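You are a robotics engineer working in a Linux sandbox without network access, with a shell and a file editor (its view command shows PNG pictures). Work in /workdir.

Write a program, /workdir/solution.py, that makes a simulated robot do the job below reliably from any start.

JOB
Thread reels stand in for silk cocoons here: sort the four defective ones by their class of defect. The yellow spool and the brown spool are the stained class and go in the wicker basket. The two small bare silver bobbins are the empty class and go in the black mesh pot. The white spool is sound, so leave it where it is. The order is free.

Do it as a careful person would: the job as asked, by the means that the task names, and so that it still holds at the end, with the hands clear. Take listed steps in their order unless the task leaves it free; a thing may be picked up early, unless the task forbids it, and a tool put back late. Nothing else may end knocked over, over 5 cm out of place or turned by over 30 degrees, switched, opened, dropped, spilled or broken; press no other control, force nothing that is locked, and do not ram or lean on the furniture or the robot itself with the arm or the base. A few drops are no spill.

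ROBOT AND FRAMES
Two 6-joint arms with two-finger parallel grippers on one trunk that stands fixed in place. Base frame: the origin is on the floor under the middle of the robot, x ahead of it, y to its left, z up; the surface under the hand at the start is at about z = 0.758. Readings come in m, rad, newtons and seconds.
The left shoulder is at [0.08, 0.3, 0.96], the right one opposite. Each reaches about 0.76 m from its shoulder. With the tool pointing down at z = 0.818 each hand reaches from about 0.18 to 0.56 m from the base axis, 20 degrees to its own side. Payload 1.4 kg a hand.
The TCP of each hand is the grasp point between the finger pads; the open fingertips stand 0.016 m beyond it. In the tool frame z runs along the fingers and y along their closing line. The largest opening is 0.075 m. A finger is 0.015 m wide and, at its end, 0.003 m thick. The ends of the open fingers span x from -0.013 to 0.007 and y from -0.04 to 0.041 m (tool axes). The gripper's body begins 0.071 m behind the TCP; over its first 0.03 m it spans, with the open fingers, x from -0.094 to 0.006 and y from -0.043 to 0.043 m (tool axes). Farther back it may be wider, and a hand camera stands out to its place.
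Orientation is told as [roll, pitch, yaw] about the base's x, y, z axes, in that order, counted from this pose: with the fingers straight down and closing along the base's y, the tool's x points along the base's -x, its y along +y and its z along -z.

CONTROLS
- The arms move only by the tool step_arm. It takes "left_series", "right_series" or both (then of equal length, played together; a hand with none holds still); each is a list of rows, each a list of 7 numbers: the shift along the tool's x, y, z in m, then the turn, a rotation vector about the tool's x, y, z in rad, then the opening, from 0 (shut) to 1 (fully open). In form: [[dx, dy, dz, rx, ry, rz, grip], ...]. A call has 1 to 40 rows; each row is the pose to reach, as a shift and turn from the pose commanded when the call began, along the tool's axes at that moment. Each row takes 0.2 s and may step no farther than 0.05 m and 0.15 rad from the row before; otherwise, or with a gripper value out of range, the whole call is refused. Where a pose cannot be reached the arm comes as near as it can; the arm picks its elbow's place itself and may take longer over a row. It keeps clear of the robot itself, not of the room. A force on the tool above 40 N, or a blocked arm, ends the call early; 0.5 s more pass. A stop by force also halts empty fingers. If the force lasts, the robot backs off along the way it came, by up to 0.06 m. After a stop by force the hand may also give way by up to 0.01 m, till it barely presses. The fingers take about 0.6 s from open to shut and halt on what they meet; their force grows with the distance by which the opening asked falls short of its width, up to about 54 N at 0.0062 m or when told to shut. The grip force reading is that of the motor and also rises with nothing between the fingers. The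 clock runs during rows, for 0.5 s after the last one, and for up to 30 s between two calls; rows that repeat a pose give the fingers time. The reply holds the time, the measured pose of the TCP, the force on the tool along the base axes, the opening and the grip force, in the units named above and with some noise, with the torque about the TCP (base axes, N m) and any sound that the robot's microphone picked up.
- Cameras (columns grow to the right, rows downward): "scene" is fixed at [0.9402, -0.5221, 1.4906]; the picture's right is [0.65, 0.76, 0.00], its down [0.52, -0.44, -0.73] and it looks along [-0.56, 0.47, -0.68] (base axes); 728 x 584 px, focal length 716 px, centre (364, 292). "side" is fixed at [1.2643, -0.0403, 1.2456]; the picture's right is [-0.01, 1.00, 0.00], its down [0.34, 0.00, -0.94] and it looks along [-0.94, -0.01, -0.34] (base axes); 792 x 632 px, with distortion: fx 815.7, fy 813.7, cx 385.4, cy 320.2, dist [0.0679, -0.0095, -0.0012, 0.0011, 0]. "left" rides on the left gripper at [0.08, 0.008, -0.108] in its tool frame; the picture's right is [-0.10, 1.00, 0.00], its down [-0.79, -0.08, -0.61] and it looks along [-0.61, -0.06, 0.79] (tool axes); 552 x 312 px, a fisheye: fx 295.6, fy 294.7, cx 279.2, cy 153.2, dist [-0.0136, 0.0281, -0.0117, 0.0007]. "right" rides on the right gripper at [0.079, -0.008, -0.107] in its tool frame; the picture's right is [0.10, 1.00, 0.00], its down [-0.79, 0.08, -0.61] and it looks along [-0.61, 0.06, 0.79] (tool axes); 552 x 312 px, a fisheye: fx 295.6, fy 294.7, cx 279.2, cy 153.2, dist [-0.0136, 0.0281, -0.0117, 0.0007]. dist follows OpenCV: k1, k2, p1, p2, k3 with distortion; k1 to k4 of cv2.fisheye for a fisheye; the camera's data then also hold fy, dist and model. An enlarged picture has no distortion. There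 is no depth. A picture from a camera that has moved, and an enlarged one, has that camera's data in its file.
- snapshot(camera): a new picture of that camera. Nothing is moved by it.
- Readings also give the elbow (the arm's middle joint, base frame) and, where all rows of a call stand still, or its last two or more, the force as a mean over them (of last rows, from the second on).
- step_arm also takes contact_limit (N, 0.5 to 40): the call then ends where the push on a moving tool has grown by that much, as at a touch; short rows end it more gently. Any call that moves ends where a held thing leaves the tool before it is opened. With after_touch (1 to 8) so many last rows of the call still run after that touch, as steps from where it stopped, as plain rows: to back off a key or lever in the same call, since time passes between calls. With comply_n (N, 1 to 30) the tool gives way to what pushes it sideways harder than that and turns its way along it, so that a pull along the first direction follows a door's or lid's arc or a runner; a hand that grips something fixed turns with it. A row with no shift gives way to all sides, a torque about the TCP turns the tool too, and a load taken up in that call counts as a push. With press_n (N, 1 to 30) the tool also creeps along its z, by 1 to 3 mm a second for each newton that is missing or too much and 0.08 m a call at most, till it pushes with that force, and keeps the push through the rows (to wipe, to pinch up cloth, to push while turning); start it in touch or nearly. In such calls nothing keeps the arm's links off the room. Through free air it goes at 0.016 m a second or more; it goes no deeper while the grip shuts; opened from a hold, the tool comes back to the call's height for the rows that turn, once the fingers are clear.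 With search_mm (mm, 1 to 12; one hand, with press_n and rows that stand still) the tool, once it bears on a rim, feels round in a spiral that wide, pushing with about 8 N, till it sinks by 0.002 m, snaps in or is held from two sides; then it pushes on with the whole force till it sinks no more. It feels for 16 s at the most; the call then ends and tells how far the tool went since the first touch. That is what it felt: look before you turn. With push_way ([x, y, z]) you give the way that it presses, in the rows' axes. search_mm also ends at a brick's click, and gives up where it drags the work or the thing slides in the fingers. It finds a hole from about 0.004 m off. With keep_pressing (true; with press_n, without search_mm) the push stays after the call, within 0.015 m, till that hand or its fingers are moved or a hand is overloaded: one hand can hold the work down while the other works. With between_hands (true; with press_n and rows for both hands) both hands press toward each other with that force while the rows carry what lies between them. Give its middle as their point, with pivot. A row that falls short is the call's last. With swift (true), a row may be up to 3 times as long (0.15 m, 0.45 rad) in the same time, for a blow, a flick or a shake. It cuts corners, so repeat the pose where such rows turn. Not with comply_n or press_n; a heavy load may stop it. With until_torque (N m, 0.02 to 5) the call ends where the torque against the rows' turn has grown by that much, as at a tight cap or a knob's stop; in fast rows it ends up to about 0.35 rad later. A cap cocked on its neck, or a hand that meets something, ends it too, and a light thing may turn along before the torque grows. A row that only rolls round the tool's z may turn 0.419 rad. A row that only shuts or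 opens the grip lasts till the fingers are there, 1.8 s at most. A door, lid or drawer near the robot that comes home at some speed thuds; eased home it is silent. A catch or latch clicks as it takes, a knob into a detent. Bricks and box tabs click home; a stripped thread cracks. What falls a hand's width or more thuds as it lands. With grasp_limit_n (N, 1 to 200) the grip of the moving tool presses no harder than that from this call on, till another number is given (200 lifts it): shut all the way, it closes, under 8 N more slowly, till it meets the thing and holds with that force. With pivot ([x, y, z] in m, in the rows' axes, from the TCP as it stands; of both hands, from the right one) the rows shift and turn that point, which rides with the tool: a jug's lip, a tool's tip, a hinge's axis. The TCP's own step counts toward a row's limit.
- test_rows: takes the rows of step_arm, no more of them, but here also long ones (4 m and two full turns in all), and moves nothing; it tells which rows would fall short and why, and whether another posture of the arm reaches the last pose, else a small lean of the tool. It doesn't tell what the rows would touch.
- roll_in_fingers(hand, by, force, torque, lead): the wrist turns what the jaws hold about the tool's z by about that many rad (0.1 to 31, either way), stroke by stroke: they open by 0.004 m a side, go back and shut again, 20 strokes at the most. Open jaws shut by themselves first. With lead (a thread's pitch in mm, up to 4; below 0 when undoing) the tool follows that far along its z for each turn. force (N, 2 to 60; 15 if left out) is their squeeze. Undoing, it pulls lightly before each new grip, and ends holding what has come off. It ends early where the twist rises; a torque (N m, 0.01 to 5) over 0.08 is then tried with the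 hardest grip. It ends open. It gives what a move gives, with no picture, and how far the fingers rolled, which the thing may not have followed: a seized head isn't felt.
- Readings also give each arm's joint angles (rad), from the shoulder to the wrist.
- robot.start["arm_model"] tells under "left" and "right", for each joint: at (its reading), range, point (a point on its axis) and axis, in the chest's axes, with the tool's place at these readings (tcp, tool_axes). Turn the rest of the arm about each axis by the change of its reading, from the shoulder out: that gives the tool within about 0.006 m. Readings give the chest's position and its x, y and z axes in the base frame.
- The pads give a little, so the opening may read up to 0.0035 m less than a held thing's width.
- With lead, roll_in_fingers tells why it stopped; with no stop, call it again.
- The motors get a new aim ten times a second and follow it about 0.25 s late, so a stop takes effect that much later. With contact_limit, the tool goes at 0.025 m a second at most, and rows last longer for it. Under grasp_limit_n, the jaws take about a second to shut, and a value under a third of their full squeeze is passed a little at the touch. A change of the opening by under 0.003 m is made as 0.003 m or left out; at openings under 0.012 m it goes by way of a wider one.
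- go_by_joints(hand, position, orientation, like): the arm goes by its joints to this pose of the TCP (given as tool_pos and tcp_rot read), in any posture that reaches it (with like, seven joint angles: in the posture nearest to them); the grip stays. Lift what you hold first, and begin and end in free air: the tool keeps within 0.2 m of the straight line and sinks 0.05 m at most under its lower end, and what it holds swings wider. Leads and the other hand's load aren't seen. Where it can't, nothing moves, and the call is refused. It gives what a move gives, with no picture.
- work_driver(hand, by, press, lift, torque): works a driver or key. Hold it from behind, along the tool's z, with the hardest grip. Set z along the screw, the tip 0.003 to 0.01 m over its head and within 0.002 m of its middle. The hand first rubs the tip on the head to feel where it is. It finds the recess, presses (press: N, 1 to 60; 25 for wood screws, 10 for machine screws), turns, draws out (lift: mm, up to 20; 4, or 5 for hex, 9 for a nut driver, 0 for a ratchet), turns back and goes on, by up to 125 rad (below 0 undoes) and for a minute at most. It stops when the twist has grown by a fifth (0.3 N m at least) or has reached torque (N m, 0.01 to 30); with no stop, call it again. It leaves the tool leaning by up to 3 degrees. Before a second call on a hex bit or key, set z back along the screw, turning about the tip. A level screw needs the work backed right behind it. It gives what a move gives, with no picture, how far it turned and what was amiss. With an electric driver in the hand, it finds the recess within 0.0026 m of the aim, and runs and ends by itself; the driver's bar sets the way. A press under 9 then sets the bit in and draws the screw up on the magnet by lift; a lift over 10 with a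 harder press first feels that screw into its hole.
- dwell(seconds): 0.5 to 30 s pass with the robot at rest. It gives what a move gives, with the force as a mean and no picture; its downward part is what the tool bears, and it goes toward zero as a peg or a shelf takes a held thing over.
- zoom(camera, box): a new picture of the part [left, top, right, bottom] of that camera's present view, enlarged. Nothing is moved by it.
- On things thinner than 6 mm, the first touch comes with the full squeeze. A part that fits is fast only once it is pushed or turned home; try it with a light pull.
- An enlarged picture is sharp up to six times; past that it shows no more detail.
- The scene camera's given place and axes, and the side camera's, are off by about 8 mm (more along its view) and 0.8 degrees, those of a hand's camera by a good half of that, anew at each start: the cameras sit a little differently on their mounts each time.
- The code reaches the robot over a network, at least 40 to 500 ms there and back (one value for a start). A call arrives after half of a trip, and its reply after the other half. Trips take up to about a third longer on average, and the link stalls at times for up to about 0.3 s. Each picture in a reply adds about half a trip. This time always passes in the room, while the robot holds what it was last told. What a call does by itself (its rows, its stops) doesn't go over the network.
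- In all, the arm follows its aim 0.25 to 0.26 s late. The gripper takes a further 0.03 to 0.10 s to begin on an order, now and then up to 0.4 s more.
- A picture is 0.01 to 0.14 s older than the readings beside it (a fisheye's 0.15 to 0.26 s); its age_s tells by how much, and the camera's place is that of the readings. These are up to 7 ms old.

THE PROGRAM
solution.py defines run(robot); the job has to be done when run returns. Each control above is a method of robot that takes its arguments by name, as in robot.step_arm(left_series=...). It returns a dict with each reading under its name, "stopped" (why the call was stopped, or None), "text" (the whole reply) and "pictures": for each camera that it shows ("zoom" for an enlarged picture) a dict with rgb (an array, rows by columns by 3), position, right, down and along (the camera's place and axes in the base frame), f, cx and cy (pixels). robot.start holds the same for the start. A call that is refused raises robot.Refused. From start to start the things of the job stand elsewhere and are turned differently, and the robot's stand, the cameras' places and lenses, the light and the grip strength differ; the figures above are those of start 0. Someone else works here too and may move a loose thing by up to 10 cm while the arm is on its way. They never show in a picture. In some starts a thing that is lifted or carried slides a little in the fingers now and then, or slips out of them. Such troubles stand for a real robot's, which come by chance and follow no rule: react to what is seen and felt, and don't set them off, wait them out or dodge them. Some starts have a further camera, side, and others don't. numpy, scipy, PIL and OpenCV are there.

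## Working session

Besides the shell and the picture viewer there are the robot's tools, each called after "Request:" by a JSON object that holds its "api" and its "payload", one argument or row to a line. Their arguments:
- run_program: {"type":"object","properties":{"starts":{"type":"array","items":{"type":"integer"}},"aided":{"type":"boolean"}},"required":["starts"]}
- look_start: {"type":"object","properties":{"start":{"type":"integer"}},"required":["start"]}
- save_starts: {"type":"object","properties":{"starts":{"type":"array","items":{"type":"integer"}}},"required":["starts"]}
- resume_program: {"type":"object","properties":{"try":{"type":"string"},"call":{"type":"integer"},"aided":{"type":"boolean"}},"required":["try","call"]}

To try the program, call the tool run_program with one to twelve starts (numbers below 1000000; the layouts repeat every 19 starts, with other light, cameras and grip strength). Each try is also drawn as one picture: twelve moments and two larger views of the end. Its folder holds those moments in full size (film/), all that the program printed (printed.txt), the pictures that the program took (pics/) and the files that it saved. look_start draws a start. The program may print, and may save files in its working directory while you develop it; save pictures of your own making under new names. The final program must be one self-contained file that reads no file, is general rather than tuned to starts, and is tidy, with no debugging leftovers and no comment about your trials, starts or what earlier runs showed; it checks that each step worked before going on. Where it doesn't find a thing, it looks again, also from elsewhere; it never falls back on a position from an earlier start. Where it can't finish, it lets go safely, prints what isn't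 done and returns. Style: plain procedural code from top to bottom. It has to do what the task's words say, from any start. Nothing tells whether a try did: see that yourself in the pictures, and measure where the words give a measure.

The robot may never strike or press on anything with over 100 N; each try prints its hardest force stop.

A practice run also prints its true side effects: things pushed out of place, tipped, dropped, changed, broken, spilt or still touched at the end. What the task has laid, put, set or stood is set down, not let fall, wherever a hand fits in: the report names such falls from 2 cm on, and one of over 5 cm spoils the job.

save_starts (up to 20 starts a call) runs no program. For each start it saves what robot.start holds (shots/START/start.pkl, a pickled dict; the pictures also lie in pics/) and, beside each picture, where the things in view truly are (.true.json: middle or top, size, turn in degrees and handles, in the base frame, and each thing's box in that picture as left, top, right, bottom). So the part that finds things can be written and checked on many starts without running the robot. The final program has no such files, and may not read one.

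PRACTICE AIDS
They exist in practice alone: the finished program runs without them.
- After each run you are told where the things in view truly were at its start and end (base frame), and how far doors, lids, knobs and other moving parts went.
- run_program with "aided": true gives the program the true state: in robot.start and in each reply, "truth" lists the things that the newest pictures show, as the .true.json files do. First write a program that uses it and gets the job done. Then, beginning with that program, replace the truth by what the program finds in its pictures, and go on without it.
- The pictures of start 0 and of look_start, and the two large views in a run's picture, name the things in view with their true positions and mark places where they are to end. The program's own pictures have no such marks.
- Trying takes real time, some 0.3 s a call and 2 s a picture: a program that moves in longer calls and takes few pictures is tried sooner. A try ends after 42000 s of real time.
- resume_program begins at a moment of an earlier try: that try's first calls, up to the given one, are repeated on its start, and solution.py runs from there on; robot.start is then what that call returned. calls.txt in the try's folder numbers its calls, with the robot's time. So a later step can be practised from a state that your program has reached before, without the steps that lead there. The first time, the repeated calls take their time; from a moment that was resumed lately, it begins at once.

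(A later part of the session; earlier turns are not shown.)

```bash
cd /workdir; mkdir -p dev; cat > dev/common.py <<'EOF'
import json,glob,pickle,numpy as np
def truth(s):
    th={}
    for f in glob.glob(f'/workdir/shots/{s}/pics/*.true.json'):
        for t in json.load(open(f))['things']:
            th[(t['name'],tuple(t['centre']))]=t
    return list(th.values())
def start(s):
    return pickle.load(open(f'/workdir/shots/{s}/start.pkl','rb'))
EOF
cd dev; python3 -c "
from common import *
names=set()
for s in range(19):
    T=truth(s); st=start(s)
    o=f'{s:2d} '
    for n,a in [('yellow thread spool','Y'),('brown thread spool','Br'),('white thread spool','W'),('empty bobbin','b'),('pen pot','P'),('finished-work basket','K'),('middle table drawer','D')]:
        for t in T:
            names.add(t['name'])
            if t['name']==n: o+=f\"{a}({t['centre'][0]:.3f},{t['centre'][1]:.3f}\"+(f\",{t['yaw']:.0f}\" if a=='K' else '')+(f\" TILT{t['tilt']}\" if t.get('tilt',0) else '')+') '
    print(o, [t['foot_top_z'] for t in T if t['name']=='pen pot'])
    p=st['pictures'] if 'pictures' in st else st
    print('    ',[c for c in ('scene','side','left','right') if c in p], p['scene']['position'],p['scene']['along'],p['scene']['f'],p['scene']['rgb'].shape, st['right_tool_pos'], st['left_tool_pos'], st['chest position'])
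print(names)
print(list(st.keys()))
"
```

```text
 0 Y(0.386,-0.376) Br(0.413,-0.154) W(0.572,-0.332) b(0.433,-0.227) b(0.506,-0.164) P(0.646,-0.040) K(0.602,0.174,-176) D(0.461,-0.250)  [[0.758, 0.856]]
     ['scene', 'side', 'left', 'right'] [ 0.9402 -0.5221  1.4906] [-0.5572  0.4719 -0.6833] 716.5 (584, 728, 3) [0.3978, -0.303, 0.8846] [0.3985, 0.2992, 0.8855] [-0.0001, -0.0002, 0.96]
 1 Y(0.414,-0.223) Br(0.451,-0.084) W(0.614,-0.110) b(0.558,-0.104) b(0.403,-0.078) P(0.552,-0.020) K(0.595,0.245,-49) D(0.511,-0.200)  [[0.758, 0.856]]
     ['scene', 'side', 'left', 'right'] [0.8257 0.4887 1.6213] [-0.4538 -0.4747 -0.7541] 731.0 (584, 728, 3) [0.3965, -0.3028, 0.8845] [0.3978, 0.3028, 0.8855] [-0.0, -0.0, 0.96]
 2 Y(0.532,-0.269) Br(0.507,0.077) W(0.483,-0.229) b(0.549,-0.064) b(0.581,-0.222) P(0.613,0.035) K(0.585,0.340,86) D(0.511,-0.200)  [[0.758, 0.856]]
     ['scene', 'side', 'left', 'right'] [1.1386 0.1093 1.5484] [-0.7308 -0.0363 -0.6816] 648.1 (584, 728, 3) [0.3935, -0.2995, 0.8844] [0.3973, 0.299, 0.8851] [0.0002, -0.0001, 0.96]
 3 Y(0.524,-0.338) Br(0.509,-0.073) W(0.572,-0.283) b(0.589,-0.075) b(0.560,-0.123) P(0.634,0.040) K(0.611,0.256,-171) D(0.561,-0.200)  [[0.758, 0.856]]
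     ['scene', 'side', 'left', 'right'] [0.7262 0.6271 1.5386] [-0.2345 -0.6733 -0.7012] 640.9 (584, 728, 3) [0.3971, -0.3025, 0.8848] [0.3987, 0.2994, 0.8854] [0.0001, -0.0001, 0.96]
 4 Y(0.506,-0.420) Br(0.517,-0.201) W(0.677,-0.318) b(0.517,-0.340) b(0.539,-0.095) P(0.677,-0.078) K(0.584,0.194,109)  [[0.758, 0.856]]
     ['scene', 'side', 'left', 'right'] [ 1.153  -0.3603  1.6791] [-0.6128  0.2354 -0.7544] 802.3 (584, 728, 3) [0.2556, -0.592, 0.8864] [0.3976, 0.2997, 0.8856] [0.0, -0.0, 0.96]
 5 Y(0.483,-0.222) Br(0.500,0.093) W(0.566,-0.157) b(0.481,-0.130) b(0.513,-0.031) P(0.600,0.027) K(0.571,0.331,-15) D(0.561,-0.200)  [[0.758, 0.856]]
     ['scene', 'side', 'left', 'right'] [0.659  0.6687 1.5854] [-0.1926 -0.623  -0.7581] 620.4 (584, 728, 3) [0.3982, -0.3029, 0.8847] [0.3976, 0.2982, 0.8858] [-0.0001, -0.0002, 0.9599]
 6 Y(0.466,-0.264) Br(0.496,-0.182) W(0.593,-0.256) b(0.483,-0.413) b(0.392,-0.266) P(0.574,-0.137) K(0.623,0.122,-106)  [[0.758, 0.856]]
     ['scene', 'side', 'left', 'right'] [ 1.0232 -0.8137  1.9672] [-0.407   0.4883 -0.7719] 802.3 (584, 728, 3) [0.2338, -0.6098, 0.8856] [0.3983, 0.2977, 0.8856] [-0.0001, -0.0001, 0.9599]
 7 Y(0.523,-0.463) Br(0.499,-0.058) W(0.598,-0.388) b(0.420,-0.133) b(0.443,-0.218) P(0.580,-0.129) K(0.520,0.287,26) D(0.511,-0.300)  [[0.758, 0.856]]
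     ['scene', 'side', 'left', 'right'] [1.0013 0.1579 1.7239] [-0.5345 -0.1821 -0.8253] 601.4 (584, 728, 3) [0.3975, -0.3024, 0.8845] [0.3963, 0.3033, 0.8861] [0.0001, 0.0001, 0.9599]
 8 Y(0.534,-0.454) Br(0.521,-0.073) W(0.549,-0.237) b(0.407,-0.402) b(0.600,-0.301) P(0.715,-0.101) K(0.478,0.129,-94) D(0.511,-0.300)  [[0.758, 0.856]]
     ['scene', 'side', 'left', 'right'] [ 0.9898 -0.1355  1.6726] [-0.525  -0.0543 -0.8494] 799.0 (584, 728, 3) [0.3991, -0.2974, 0.8848] [0.3963, 0.3018, 0.8851] [-0.0, 0.0, 0.9598]
 9 Y(0.596,-0.323) Br(0.545,-0.165) W(0.581,-0.274) b(0.548,-0.103) b(0.467,-0.264) P(0.694,-0.014) K(0.587,0.255,135) D(0.511,-0.250)  [[0.758, 0.856]]
     ['scene', 'side', 'left', 'right'] [0.9999 0.2009 1.6891] [-0.5368 -0.1887 -0.8224] 656.2 (584, 728, 3) [0.3975, -0.3026, 0.8844] [0.3962, 0.3028, 0.8854] [-0.0003, -0.0002, 0.96]
10 Y(0.592,-0.454) Br(0.530,-0.129) W(0.648,-0.235) b(0.551,-0.403) b(0.473,-0.156) P(0.741,-0.093) K(0.651,0.200,48)  [[0.758, 0.856]]
     ['scene', 'side', 'left', 'right'] [ 1.0441 -0.7055  1.6068] [-0.4824  0.5314 -0.6964] 802.3 (584, 728, 3) [0.2564, -0.5979, 0.8882] [0.3979, 0.2999, 0.8861] [0.0, -0.0, 0.9601]
11 Y(0.572,-0.211) Br(0.574,-0.047) W(0.556,-0.133) b(0.460,-0.185) b(0.459,-0.136) P(0.735,-0.016) K(0.588,0.336,109) D(0.561,-0.250)  [[0.758, 0.856]]
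     ['scene', 'side', 'left', 'right'] [1.2255 0.3369 1.3977] [-0.8161 -0.2231 -0.5331] 675.4 (584, 728, 3) [0.3976, -0.2997, 0.8843] [0.394, 0.3018, 0.8911] [0.0002, -0.0, 0.9601]
12 Y(0.492,-0.338) Br(0.513,-0.081) W(0.601,-0.195) b(0.486,-0.246) b(0.509,-0.177) P(0.650,-0.057) K(0.600,0.241,77) D(0.511,-0.250)  [[0.758, 0.856]]
     ['scene', 'side', 'left', 'right'] [ 0.7883 -0.4958  1.5962] [-0.347   0.4791 -0.8063] 760.7 (584, 728, 3) [0.3969, -0.303, 0.8844] [0.3968, 0.3026, 0.8851] [0.0001, 0.0, 0.9598]
13 Y(0.649,-0.336) Br(0.533,-0.143) W(0.562,-0.281) b(0.459,-0.249) b(0.454,-0.175) P(0.675,-0.032) K(0.590,0.248,-179) D(0.561,-0.300)  [[0.758, 0.856]]
     ['scene', 'side', 'left', 'right'] [1.15   0.2492 1.4895] [-0.6968 -0.2979 -0.6525] 673.7 (584, 728, 3) [0.3938, -0.2994, 0.8841] [0.3974, 0.2994, 0.8847] [0.0002, 0.0001, 0.96]
14 Y(0.490,-0.220) Br(0.447,-0.106) W(0.640,-0.238) b(0.597,-0.120) b(0.572,-0.168) P(0.557,-0.022) K(0.672,0.195,-162) D(0.511,-0.200)  [[0.758, 0.856]]
     ['scene', 'side', 'left', 'right'] [ 0.9679 -0.2027  1.6089] [-0.5303  0.2279 -0.8166] 632.1 (584, 728, 3) [0.3974, -0.3029, 0.8845] [0.3969, 0.3023, 0.8853] [-0.0001, -0.0, 0.96]
15 Y(0.646,-0.373) Br(0.456,-0.177) W(0.681,-0.317) b(0.557,-0.195) b(0.513,-0.023) P(0.635,-0.066) K(0.654,0.199,-145) D(0.561,-0.250)  [[0.758, 0.856]]
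     ['scene', 'side', 'left', 'right'] [0.9328 0.5453 1.5363] [-0.4573 -0.5843 -0.6704] 802.3 (584, 728, 3) [0.3976, -0.3, 0.8845] [0.3962, 0.2975, 0.8858] [-0.0, 0.0, 0.96]
16 Y(0.473,-0.379) Br(0.587,-0.035) W(0.625,-0.222) b(0.568,-0.198) b(0.542,-0.131) P(0.734,-0.029) K(0.653,0.220,-161) D(0.561,-0.250)  [[0.758, 0.856]]
     ['scene', 'side', 'left', 'right'] [ 1.064  -0.1743  1.6748] [-0.5502  0.1046 -0.8285] 728.1 (584, 728, 3) [0.398, -0.2994, 0.8844] [0.3981, 0.3017, 0.8859] [0.0, -0.0, 0.9599]
17 Y(0.573,-0.448) Br(0.390,-0.062) W(0.612,-0.297) b(0.471,-0.315) b(0.425,-0.316) P(0.674,-0.091) K(0.644,0.175,95) D(0.511,-0.300)  [[0.758, 0.856]]
     ['scene', 'side', 'left', 'right'] [ 0.4735 -0.935   1.4964] [-0.0334  0.7834 -0.6206] 726.7 (584, 728, 3) [0.2452, -0.6032, 0.8827] [0.3969, 0.2993, 0.886] [0.0001, 0.0001, 0.9598]
18 Y(0.523,-0.339) Br(0.496,-0.093) W(0.533,-0.291) b(0.485,-0.182) b(0.543,-0.074) P(0.722,-0.015) K(0.636,0.243,-69) D(0.561,-0.250)  [[0.758, 0.856]]
     ['scene', 'side', 'left', 'right'] [0.9216 0.3674 1.6728] [-0.4921 -0.3575 -0.7938] 720.9 (584, 728, 3) [0.3983, -0.3026, 0.8845] [0.3992, 0.2975, 0.8851] [0.0, -0.0, 0.96]
{'right table drawer', 'brown thread spool', 'phone pouch', 'pen pot', 'finished-work basket', 'white thread spool', 'yellow thread spool', 'cut ankara piece', 'empty bobbin', 'middle table drawer', 'yellow marking chalk', 'quilted lining piece', 'mobile phone'}
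['stopped', 'text', 't', 'left_tool_pos', 'left_tcp_rot', 'left_force', 'left_torque', 'left_grip_width', 'left_gripper_force', 'left_joint angles', 'left_elbow', 'right_tool_pos', 'right_tcp_rot', 'right_force', 'right_torque', 'right_grip_width', 'right_gripper_force', 'right_joint angles', 'right_elbow', 'chest position', 'chest axes', 'pictures', 'arm_model']
```

```bash
cd /workdir/dev; python3 -c "
from common import *
import cv2
for g,ss in enumerate([range(0,6),range(6,12),range(12,19)]):
    ims=[]
    for s in ss:
        im=cv2.imread(f'../shots/{s}/pics/000_scene.png'); im=cv2.resize(im,(640,512)); cv2.putText(im,str(s),(10,30),0,1,(0,0,255),2); ims.append(im)
    while len(ims)%3: ims.append(ims[0]*0)
    cv2.imwrite(f'm{g}.png',np.vstack([np.hstack(ims[i:i+3]) for i in range(0,len(ims),3)]))
"
```

```text
(no output)
```

View /workdir/dev/m0.png

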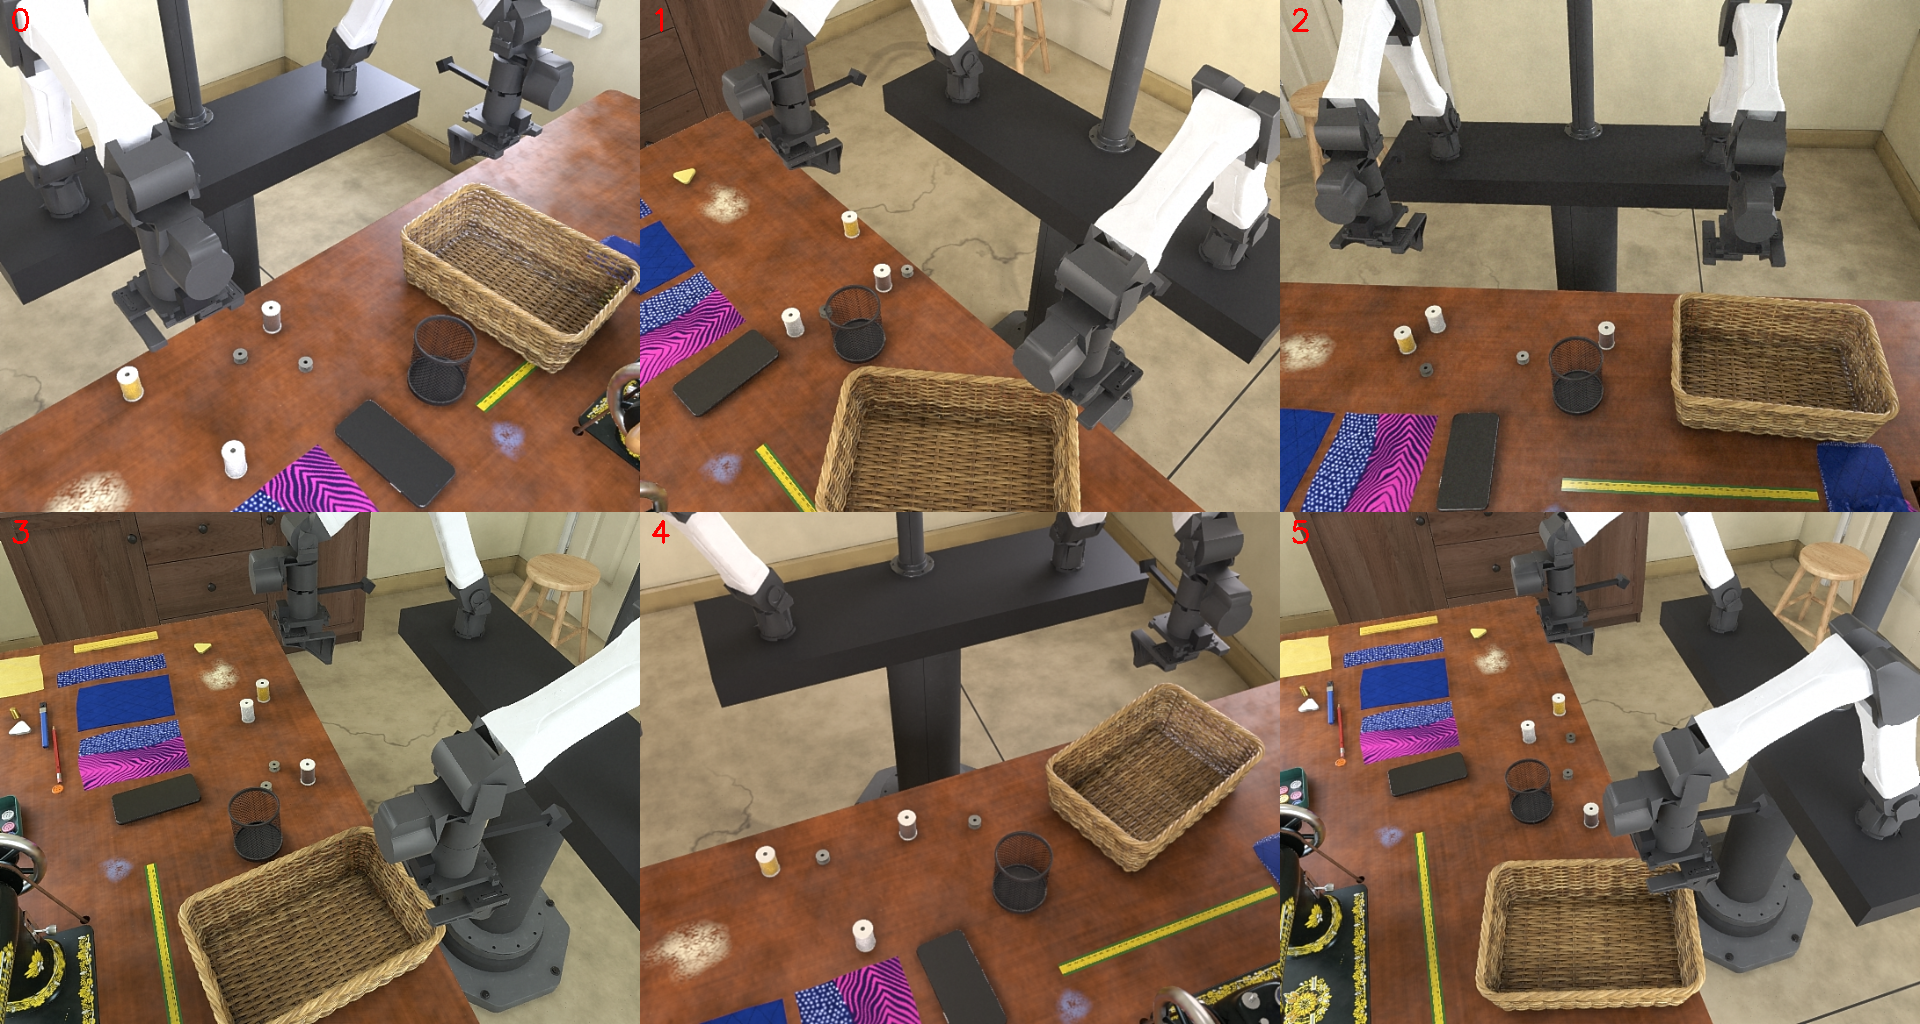

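View /workdir/dev/m1.png

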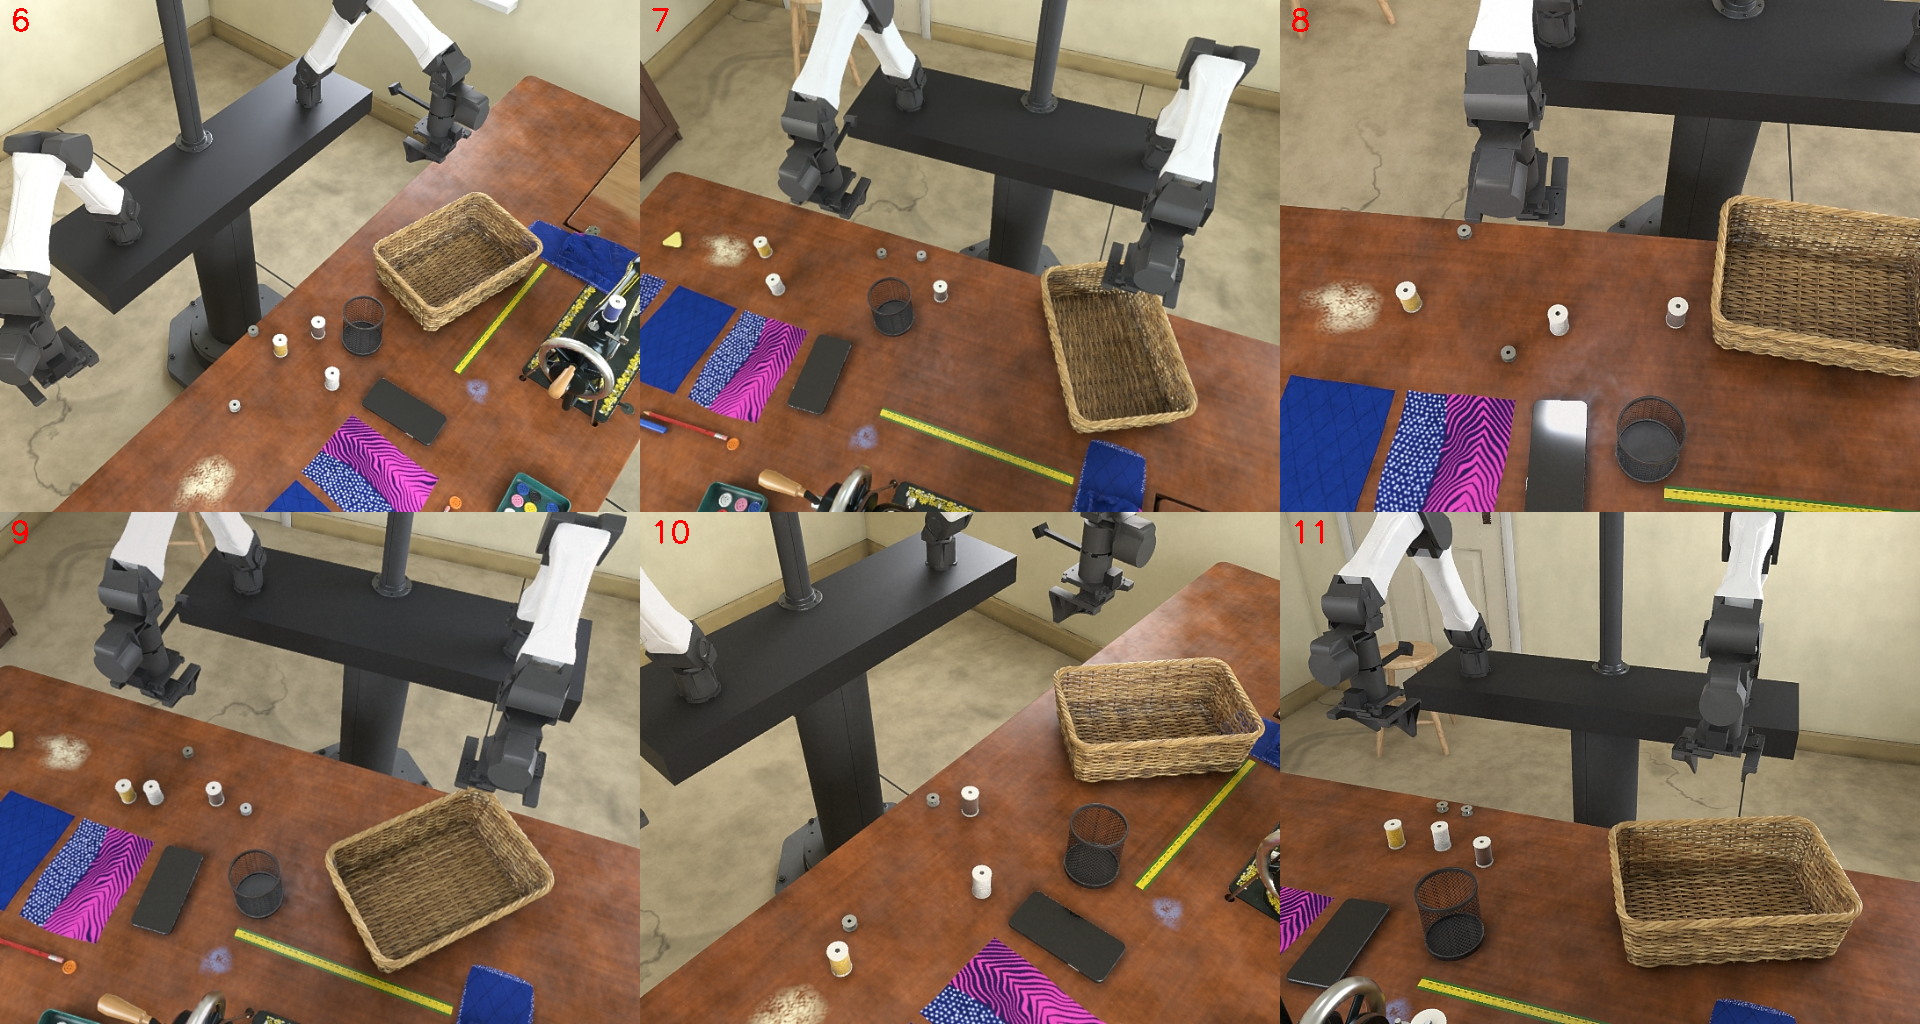

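View /workdir/dev/m2.png

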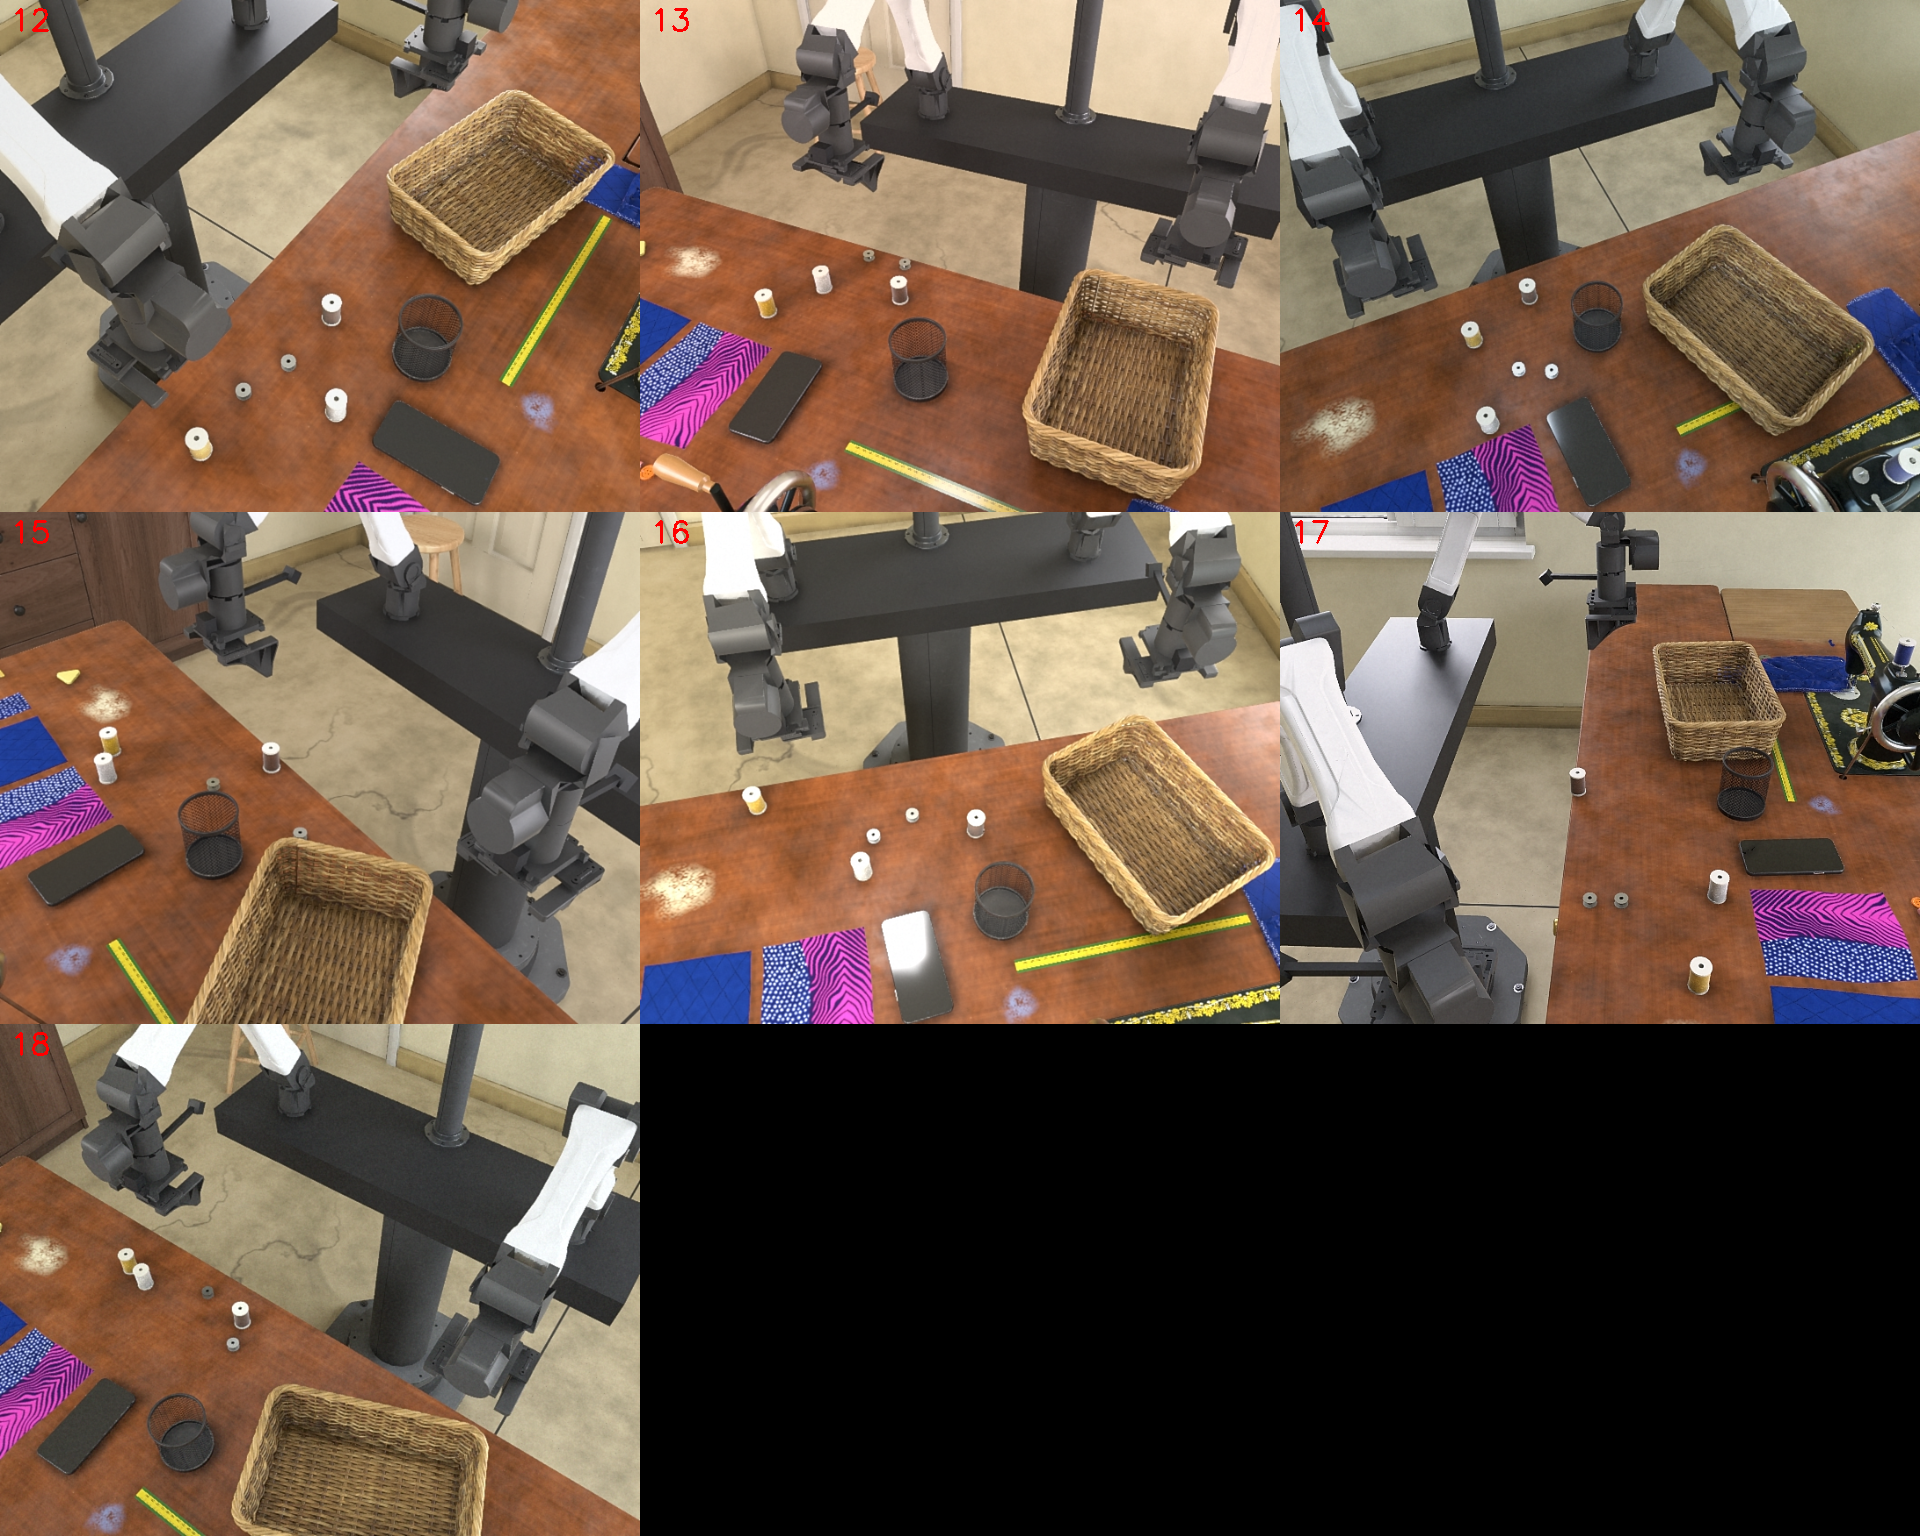

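```bash
cd /workdir/dev; cat > kin.py <<'EOF'
import numpy as np
from scipy.spatial.transform import Rotation as Rot
from common import *
IDX=[0,1,3,4,5,6]
def rotm(a,t):
    K=np.array([[0,-a[2],a[1]],[a[2],0,-a[0]],[-a[1],a[0],0]])
    return np.eye(3)+np.sin(t)*K+(1-np.cos(t))*K@K
class Arm:
    def __init__(s,m,chest=(0,0,0.96)):
        s.at=np.array(m['at'])[IDX]; s.rng=np.array(m['range'])[IDX]
        s.pt=np.array(m['point'])[IDX]+chest; ax=np.array(m['axis'])[IDX]; s.ax=ax/np.linalg.norm(ax,axis=1)[:,None]
        s.tcp=np.array(m['tcp'])+chest; s.R=Rot.from_matrix(np.array(m['tool_axes']).T).as_matrix()
    def fk(s,q):
        R=np.eye(3); t=np.zeros(3); P=[];A=[]
        for i in range(6):
            P.append(R@s.pt[i]+t); A.append(R@s.ax[i])
            Ri=rotm(s.ax[i],q[i]-s.at[i])
            t=t+R@(s.pt[i]-Ri@s.pt[i]); R=R@Ri
        return R@s.tcp+t,R@s.R,np.array(P),np.array(A)
    def ik(s,p,R,q=None,m=0.0):
        q=s.at.copy() if q is None else q.copy()
        for it in range(60):
            p0,R0,P,A=s.fk(q)
            e=np.r_[p-p0,0.3*Rot.from_matrix(R@R0.T).as_rotvec()]
            if np.linalg.norm(e)<1e-4: break
            J=np.vstack([np.cross(A,p0-P).T,0.3*A.T])
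            dq=J.T@np.linalg.solve(J@J.T+1e-4*np.eye(6),e)
            dq*=min(1,0.4/np.abs(dq).max())
            q=np.clip(q+dq,s.rng[:,0]+m,s.rng[:,1]-m)
        return q,np.linalg.norm(e)
D=np.diag([-1.,1,-1])
def pose(az,tilt,roll=0):
    return Rot.from_euler('z',az).as_matrix()@Rot.from_euler('y',-tilt).as_matrix()@D@Rot.from_euler('z',roll).as_matrix()
if __name__=='__main__':
    a=Arm(start(0)['arm_model']['right'])
    for z in (0.775,0.8,0.87,0.92):
      for roll in (0,90,-90):
        out=[]
        for tilt in (0,10,20,30,40,50,60,75,90):
            best=None;q=None
            for r in np.arange(0.3,0.85,0.005):
                q2,e=a.ik(np.array([0.06+r,-0.3,z]),pose(0,np.radians(tilt),np.radians(roll)),q)
                if e<5e-4: best=r;q=q2
            out.append(f'{tilt}:{best:.3f}' if best else f'{tilt}:-')
        print(z,roll,out)
    for s in range(19):
        o=f'{s:2d} '
        for t in truth(s):
            n=t['name']
            if 'spool' in n or 'bobbin' in n or 'pot' in n or 'basket' in n:
                c=np.array(t['centre'][:2]); o+=f"{n[:3]} {np.linalg.norm(c-[.06,-.3]):.2f}/{np.linalg.norm(c-[.06,.3]):.2f}  "
        print(o)
EOF
python3 kin.py
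```

```text
0.775 0 ['0:0.485', '10:0.530', '20:0.570', '30:0.615', '40:0.655', '50:0.690', '60:0.720', '75:0.750', '90:0.755']
0.775 90 ['0:0.530', '10:0.570', '20:0.615', '30:0.650', '40:0.685', '50:0.715', '60:0.735', '75:0.750', '90:0.740']
0.775 -90 ['0:0.530', '10:0.570', '20:0.615', '30:0.650', '40:0.685', '50:0.715', '60:0.735', '75:0.750', '90:0.740']
0.8 0 ['0:0.485', '10:0.525', '20:0.570', '30:0.610', '40:0.650', '50:0.690', '60:0.720', '75:0.750', '90:0.760']
0.8 90 ['0:0.525', '10:0.570', '20:0.610', '30:0.650', '40:0.685', '50:0.715', '60:0.740', '75:0.755', '90:0.750']
0.8 -90 ['0:0.525', '10:0.570', '20:0.610', '30:0.650', '40:0.685', '50:0.715', '60:0.740', '75:0.755', '90:0.750']
0.87 0 ['0:0.465', '10:0.510', '20:0.555', '30:0.595', '40:0.640', '50:0.680', '60:0.715', '75:0.755', '90:0.775']
0.87 90 ['0:0.510', '10:0.555', '20:0.595', '30:0.640', '40:0.680', '50:0.715', '60:0.740', '75:0.765', '90:0.765']
0.87 -90 ['0:0.505', '10:0.555', '20:0.595', '30:0.640', '40:0.680', '50:0.715', '60:0.740', '75:0.765', '90:0.765']
0.92 0 ['0:0.440', '10:0.490', '20:0.535', '30:0.580', '40:0.625', '50:0.670', '60:0.705', '75:0.750', '90:0.775']
0.92 90 ['0:0.480', '10:0.535', '20:0.580', '30:0.625', '40:0.665', '50:0.705', '60:0.735', '75:0.765', '90:0.770']
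0.92 -90 ['0:0.480', '10:0.535', '20:0.580', '30:0.625', '40:0.665', '50:0.705', '60:0.735', '75:0.765', '90:0.770']
 0 emp 0.38/0.65  pen 0.64/0.68  emp 0.47/0.64  bro 0.38/0.58  fin 0.72/0.56  yel 0.33/0.75  whi 0.51/0.81  
 1 emp 0.54/0.64  pen 0.57/0.59  emp 0.41/0.51  bro 0.45/0.55  fin 0.76/0.54  yel 0.36/0.63  whi 0.59/0.69  
 2 emp 0.54/0.61  pen 0.65/0.61  emp 0.53/0.74  bro 0.58/0.50  fin 0.83/0.53  yel 0.47/0.74  whi 0.43/0.68  
 3 emp 0.57/0.65  pen 0.67/0.63  emp 0.53/0.65  bro 0.50/0.58  fin 0.78/0.55  yel 0.47/0.79  whi 0.51/0.78  
 4 emp 0.46/0.79  pen 0.66/0.72  emp 0.52/0.62  bro 0.47/0.68  fin 0.72/0.53  yel 0.46/0.85  whi 0.62/0.87  
 5 emp 0.45/0.60  pen 0.63/0.61  emp 0.53/0.56  bro 0.59/0.49  fin 0.81/0.51  yel 0.43/0.67  whi 0.53/0.68  
 6 emp 0.44/0.83  pen 0.54/0.67  emp 0.33/0.66  bro 0.45/0.65  fin 0.70/0.59  yel 0.41/0.69  whi 0.53/0.77  
 7 emp 0.40/0.56  pen 0.55/0.67  emp 0.39/0.64  bro 0.50/0.57  fin 0.75/0.46  yel 0.49/0.89  whi 0.55/0.87  
 8 emp 0.36/0.78  pen 0.68/0.77  emp 0.54/0.81  bro 0.51/0.59  fin 0.60/0.45  yel 0.50/0.89  whi 0.49/0.73  
 9 emp 0.53/0.63  pen 0.70/0.71  emp 0.41/0.70  bro 0.50/0.67  fin 0.77/0.53  yel 0.54/0.82  whi 0.52/0.78  
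10 emp 0.50/0.86  pen 0.71/0.79  emp 0.44/0.62  bro 0.50/0.64  fin 0.77/0.60  yel 0.55/0.92  whi 0.59/0.79  
11 emp 0.42/0.63  pen 0.73/0.75  emp 0.43/0.59  bro 0.57/0.62  fin 0.83/0.53  yel 0.52/0.72  whi 0.52/0.66  
12 emp 0.43/0.69  pen 0.64/0.69  emp 0.47/0.66  bro 0.50/0.59  fin 0.76/0.54  yel 0.43/0.77  whi 0.55/0.73  
13 emp 0.40/0.68  pen 0.67/0.70  emp 0.41/0.62  bro 0.50/0.65  fin 0.76/0.53  yel 0.59/0.87  whi 0.50/0.77  
14 emp 0.57/0.68  pen 0.57/0.59  emp 0.53/0.69  bro 0.43/0.56  fin 0.79/0.62  yel 0.44/0.67  whi 0.58/0.79  
15 emp 0.51/0.70  pen 0.62/0.68  emp 0.53/0.56  bro 0.41/0.62  fin 0.78/0.60  yel 0.59/0.89  whi 0.62/0.88  
16 emp 0.52/0.71  pen 0.73/0.75  emp 0.51/0.65  bro 0.59/0.62  fin 0.79/0.60  yel 0.42/0.79  whi 0.57/0.77  
17 emp 0.41/0.74  pen 0.65/0.73  emp 0.37/0.72  bro 0.41/0.49  fin 0.75/0.60  yel 0.53/0.91  whi 0.55/0.81  
18 emp 0.44/0.64  pen 0.72/0.73  emp 0.53/0.61  bro 0.48/0.59  fin 0.79/0.58  yel 0.46/0.79  whi 0.47/0.76  
```

```bash
cd /workdir; cat > solution.py <<'EOF'
import numpy as np, pickle, time
from scipy.spatial.transform import Rotation as Rot
D=np.diag([-1.,1,-1])
def pose(az,tilt,roll=0):
    return Rot.from_euler('z',az).as_matrix()@Rot.from_euler('y',-tilt).as_matrix()@D@Rot.from_euler('z',roll).as_matrix()
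def run(robot):
    log=[]
    st={'r':robot.start}
    def cur(h):
        r=st['r']; return np.array(r[h+'_tool_pos']), Rot.from_euler('xyz',r[h+'_tcp_rot']).as_matrix()@D
    def move(h,p,R,g,**kw):
        p0,R0=cur(h); d=R0.T@(np.array(p)-p0); w=Rot.from_matrix(R0.T@R).as_rotvec()
        n=int(max(2,np.linalg.norm(d)/0.03+1,np.linalg.norm(w)/0.12+1))
        rows=[[*(d*(i+1)/n),*(w*(i+1)/n),g] for i in range(n)]
        rows+= [rows[-1]]*2
        r=robot.step_arm(**{h+'_series':[[float(v) for v in x] for x in rows]},**kw); st['r']=r; log.append(('move',r))
        p1,R1=cur(h); print('err',np.round(p1-p,4),np.round(Rot.from_matrix(R1@R.T).as_rotvec(),3),r['stopped'],list(r['pictures']), r['t'],r[h+'_force'])
        return r
    def zoom(c,b):
        r=robot.zoom(camera=c,box=b); log.append(('zoom',r)); return r
    r=zoom('side',[60,220,300,420]); print(r['text']); print({k:v for k,v in r['pictures']['zoom'].items() if k!='rgb'}, r['pictures']['zoom']['rgb'].shape, list(r))
    r=zoom('right',[150,50,400,250]); print({k:v for k,v in r['pictures']['zoom'].items() if k!='rgb'}, r['pictures']['zoom']['rgb'].shape)
    r=move('right',[0.4,-0.3,0.89],pose(0,0,np.pi/2),1); print(r['text']); print(list(r))
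    zoom('side',[20,200,300,420])
    r=move('right',[0.4,-0.3,0.89],pose(0,0,np.pi/2),0.25)
    zoom('side',[20,200,300,420])
    r=move('right',[0.4,-0.3,0.89],pose(0,0,0),0.25)
    zoom('side',[20,200,300,420])
    r=move('right',[0.45,-0.25,0.89],pose(0.1,0.3,0),0.5)
    r=move('right',[0.5,-0.2,0.89],pose(0.2,0.5,0),0.0)
    r=move('right',[0.55,-0.15,0.92],pose(0.3,0.8,0),0.75)
    r=move('right',[0.62,-0.06,0.92],pose(0.4,1.1,0),0.75)
    r=robot.snapshot(camera='scene'); print(list(r), r['text'])
    r=robot.test_rows(right_series=[[0,0,0.3,0,0,0,1]]); print(r)
    pickle.dump(log,open('log.pkl','wb'))
EOF
```

```text
(no output)
```

Request:
{"api": "run_program", "payload": {
  "starts": [0],
  "aided": true
}}

```text
start 0: the program ran to its end; ended at 18 s after 14 calls; force stops 0; side effects: none; picture: runs/002_start0/film.png
truly, at the start (base frame, m): empty bobbin middle [0.433, -0.227, 0.764], turned 173.0 degrees; pen pot middle [0.646, -0.04, 0.807], turned -83.0 degrees; empty bobbin middle [0.506, -0.164, 0.764], turned 158.0 degrees; brown thread spool middle [0.413, -0.154, 0.779], turned 133.0 degrees; finished-work basket middle [0.602, 0.174, 0.808], turned -176.0 degrees; yellow thread spool middle [0.386, -0.376, 0.779], turned 166.0 degrees; white thread spool middle [0.572, -0.332, 0.779], turned -136.0 degrees; middle table drawer middle [0.461, -0.25, 0.666], slid to 0.0 (shut 0.0, open 0.24); right table drawer middle [0.461, -0.53, 0.666], slid to 0.0 (shut 0.0, open 0.24); cut ankara piece middle [0.713, -0.307, 0.758], its own corners [[0.613, -0.232, 0.758], [0.614, -0.379, 0.758], [0.81, -0.379, 0.758], [0.809, -0.231, 0.759]], 100% lying open; mobile phone middle [0.685, -0.165, 0.762], turned -86.0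 degrees; yellow marking chalk middle [0.517, -0.628, 0.761], turned -140.0 degrees; quilted lining piece middle [0.712, -0.476, 0.759], its own corners [[0.616, -0.396, 0.758], [0.608, -0.544, 0.758], [0.806, -0.555, 0.759], [0.813, -0.406, 0.759]], 100% lying open; phone pouch middle [0.795, 0.409, 0.765], its own corners [[0.637, 0.444, 0.759], [0.637, 0.35, 0.759], [0.908, 0.343, 0.761], [0.927, 0.474, 0.764]], 100% lying open
truly, at the end (base frame, m): empty bobbin middle [0.433, -0.227, 0.764], turned 173.0 degrees; pen pot middle [0.646, -0.04, 0.807], turned -83.0 degrees; empty bobbin middle [0.506, -0.164, 0.764], turned 158.0 degrees; brown thread spool middle [0.413, -0.154, 0.779], turned 133.0 degrees; finished-work basket middle [0.602, 0.174, 0.808], turned -176.0 degrees; yellow thread spool middle [0.386, -0.376, 0.779], turned 166.0 degrees; white thread spool middle [0.572, -0.332, 0.779], turned -136.0 degrees; mobile phone middle [0.685, -0.165, 0.762], turned -86.0 degrees; hand crank middle [0.9, -0.048, 0.956], turned to -0.0 degrees (shut 0.0, open 360.0); stitch length lever middle [0.848, 0.094, 0.829], turned to 22.0 degrees (shut 30.0, open -28.0); hand wheel middle [0.9, 0.031, 0.903], turned to -0.0 degrees (shut 0.0, open 360.0); cut ankara piece middle [0.713, -0.307, 0.758], its own corners [[0.613, -0.232, 0.758], [0.614, -0.379, 0.758], [0.81, -0.379, 0.758], [0.809, -0.231, 0.759]], 100% lying open; winder spindle middle [0.888, 0.092, 0.95], turned to 0.0 degrees (shut 0.0, open 360.0); stray button middle [0.855, -0.25, 0.76], turned -80.0 degrees; middle table drawer middle [0.461, -0.25, 0.666], slid to 0.0 (shut 0.0, open 0.24); navy thread spool middle [0.9, 0.132, 0.968], turned -90.0 degrees
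truly, parts that move: middle table drawer slides from 0 (shut) to 240 (open) mm: 0 at the start, 0 to 0 on the way, 0 at the end; right table drawer slides from 0 (shut) to 240 (open) mm: 0 at the start, 0 to 0 on the way, 0 at the end; hand crank turns from 0 (shut) to 360 (open) degrees: -0 at the start, -0 to -0 on the way, -0 at the end; hand wheel turns from 0 (shut) to 360 (open) degrees: -0 at the start, -0 to -0 on the way, -0 at the end; stitch length lever turns from 30 (shut) to -28 (open) degrees: 22 at the start, 22 to 22 on the way, 22 at the end; winder spindle turns from 0 (shut) to 360 (open) degrees: 0 at the start, 0 to 0 on the way, 0 at the end; bobbin winder lever turns from 0 (shut) to 50 (open) degrees: 0 at the start, 0 to 0 on the way, 0 at the end
2, 0.012], 'yaw': 158.0, 'tilt': 0, 'foot_top_z': [0.758, 0.77]}, {'name': 'brown thread spool', 'centre': [0.413, -0.154, 0.779], 'size': [0.028, 0.028, 0.043], 'yaw': 133.0, 'tilt': 0, 'foot_top_z': [0.758, 0.801]}, {'name': 'finished-work basket', 'centre': [0.602, 0.174, 0.808], 'size': [0.32, 0.22, 0.1], 'yaw': -176.0, 'tilt': 0, 'foot_top_z': [0.758, 0.858]}, {'name': 'yellow thread spool', 'centre': [0.386, -0.376, 0.779], 'size': [0.028, 0.028, 0.043], 'yaw': 166.0, 'tilt': 0, 'foot_top_z': [0.758, 0.801]}, {'name': 'white thread spool', 'centre': [0.572, -0.332, 0.779], 'size': [0.028, 0.028, 0.043], 'yaw': -136.0, 'tilt': 0, 'foot_top_z': [0.758, 0.801]}, {'name': 'mobile phone', 'centre': [0.685, -0.165, 0.762], 'size': [0.073, 0.152, 0.009], 'yaw': -86.0, 'tilt': 0, 'foot_top_z': [0.758, 0.767]}, {'name': 'hand crank', 'centre': [0.9, -0.048, 0.956], 'handles': [[0.9, -0.065, 0.968]], 'moves': 'turns', 'axis': [0.0, 1.0, 0.0], 'pivot': [0.9, -0.02, 0.903], 'now': -0.0, 'shut_open': [0.0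, 360.0]}, {'name': 'stitch length lever', 'centre': [0.848, 0.094, 0.829], 'handles': [[0.846, 0.094, 0.828]], 'moves': 'turns', 'axis': [0.0, -1.0, 0.0], 'pivot': [0.895, 0.094, 0.848], 'now': 22.0, 'shut_open': [30.0, -28.0]}, {'name': 'hand wheel', 'centre': [0.9, 0.031, 0.903], 'handles': [[0.9, 0.024, 0.963]], 'moves': 'turns', 'axis': [0.0, -1.0, 0.0], 'pivot': [0.9, 0.043, 0.903], 'now': -0.0, 'shut_open': [0.0, 360.0]}, {'name': 'cut ankara piece', 'centre': [0.713, -0.307, 0.758], 'corners': [[0.81, -0.379, 0.758], [0.809, -0.231, 0.759], [0.613, -0.232, 0.758], [0.614, -0.379, 0.758]], 'top_z': 0.759, 'own_corners': [[0.613, -0.232, 0.758], [0.614, -0.379, 0.758], [0.81, -0.379, 0.758], [0.809, -0.231, 0.759]], 'lies_open': 1.0}, {'name': 'winder spindle', 'centre': [0.888, 0.092, 0.95], 'moves': 'turns', 'axis': [0.0, 0.0, 1.0], 'pivot': [0.888, 0.092, 0.946], 'now': 0.0, 'shut_open': [0.0, 360.0]}, {'name': 'middle table drawer', 'centre': [0.461, -0.25, 0.666], 'handles': [[0.321, -0.25, 0.679]], 'moves': 'slides', 'axis': [-1.0, 0.0, 0.0], 'now': 0.0, 'shut_open': [0.0, 0.24]}, {'name': 'navy thread spool', 'centre': [0.9, 0.132, 0.968], 'size': [0.028, 0.028, 0.043], 'yaw': -90.0, 'tilt': 0, 'foot_top_z': [0.947, 0.99]}, {'name': 'bobbin winder lever', 'centre': [0.931, 0.088, 0.954], 'handles': [[0.941, 0.088, 0.96]], 'moves': 'turns', 'axis': [0.0, 0.0, 1.0], 'pivot': [0.914, 0.088, 0.95], 'now': 0.0, 'shut_open': [0.0, 50.0]}], 'pictures': {}}
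```

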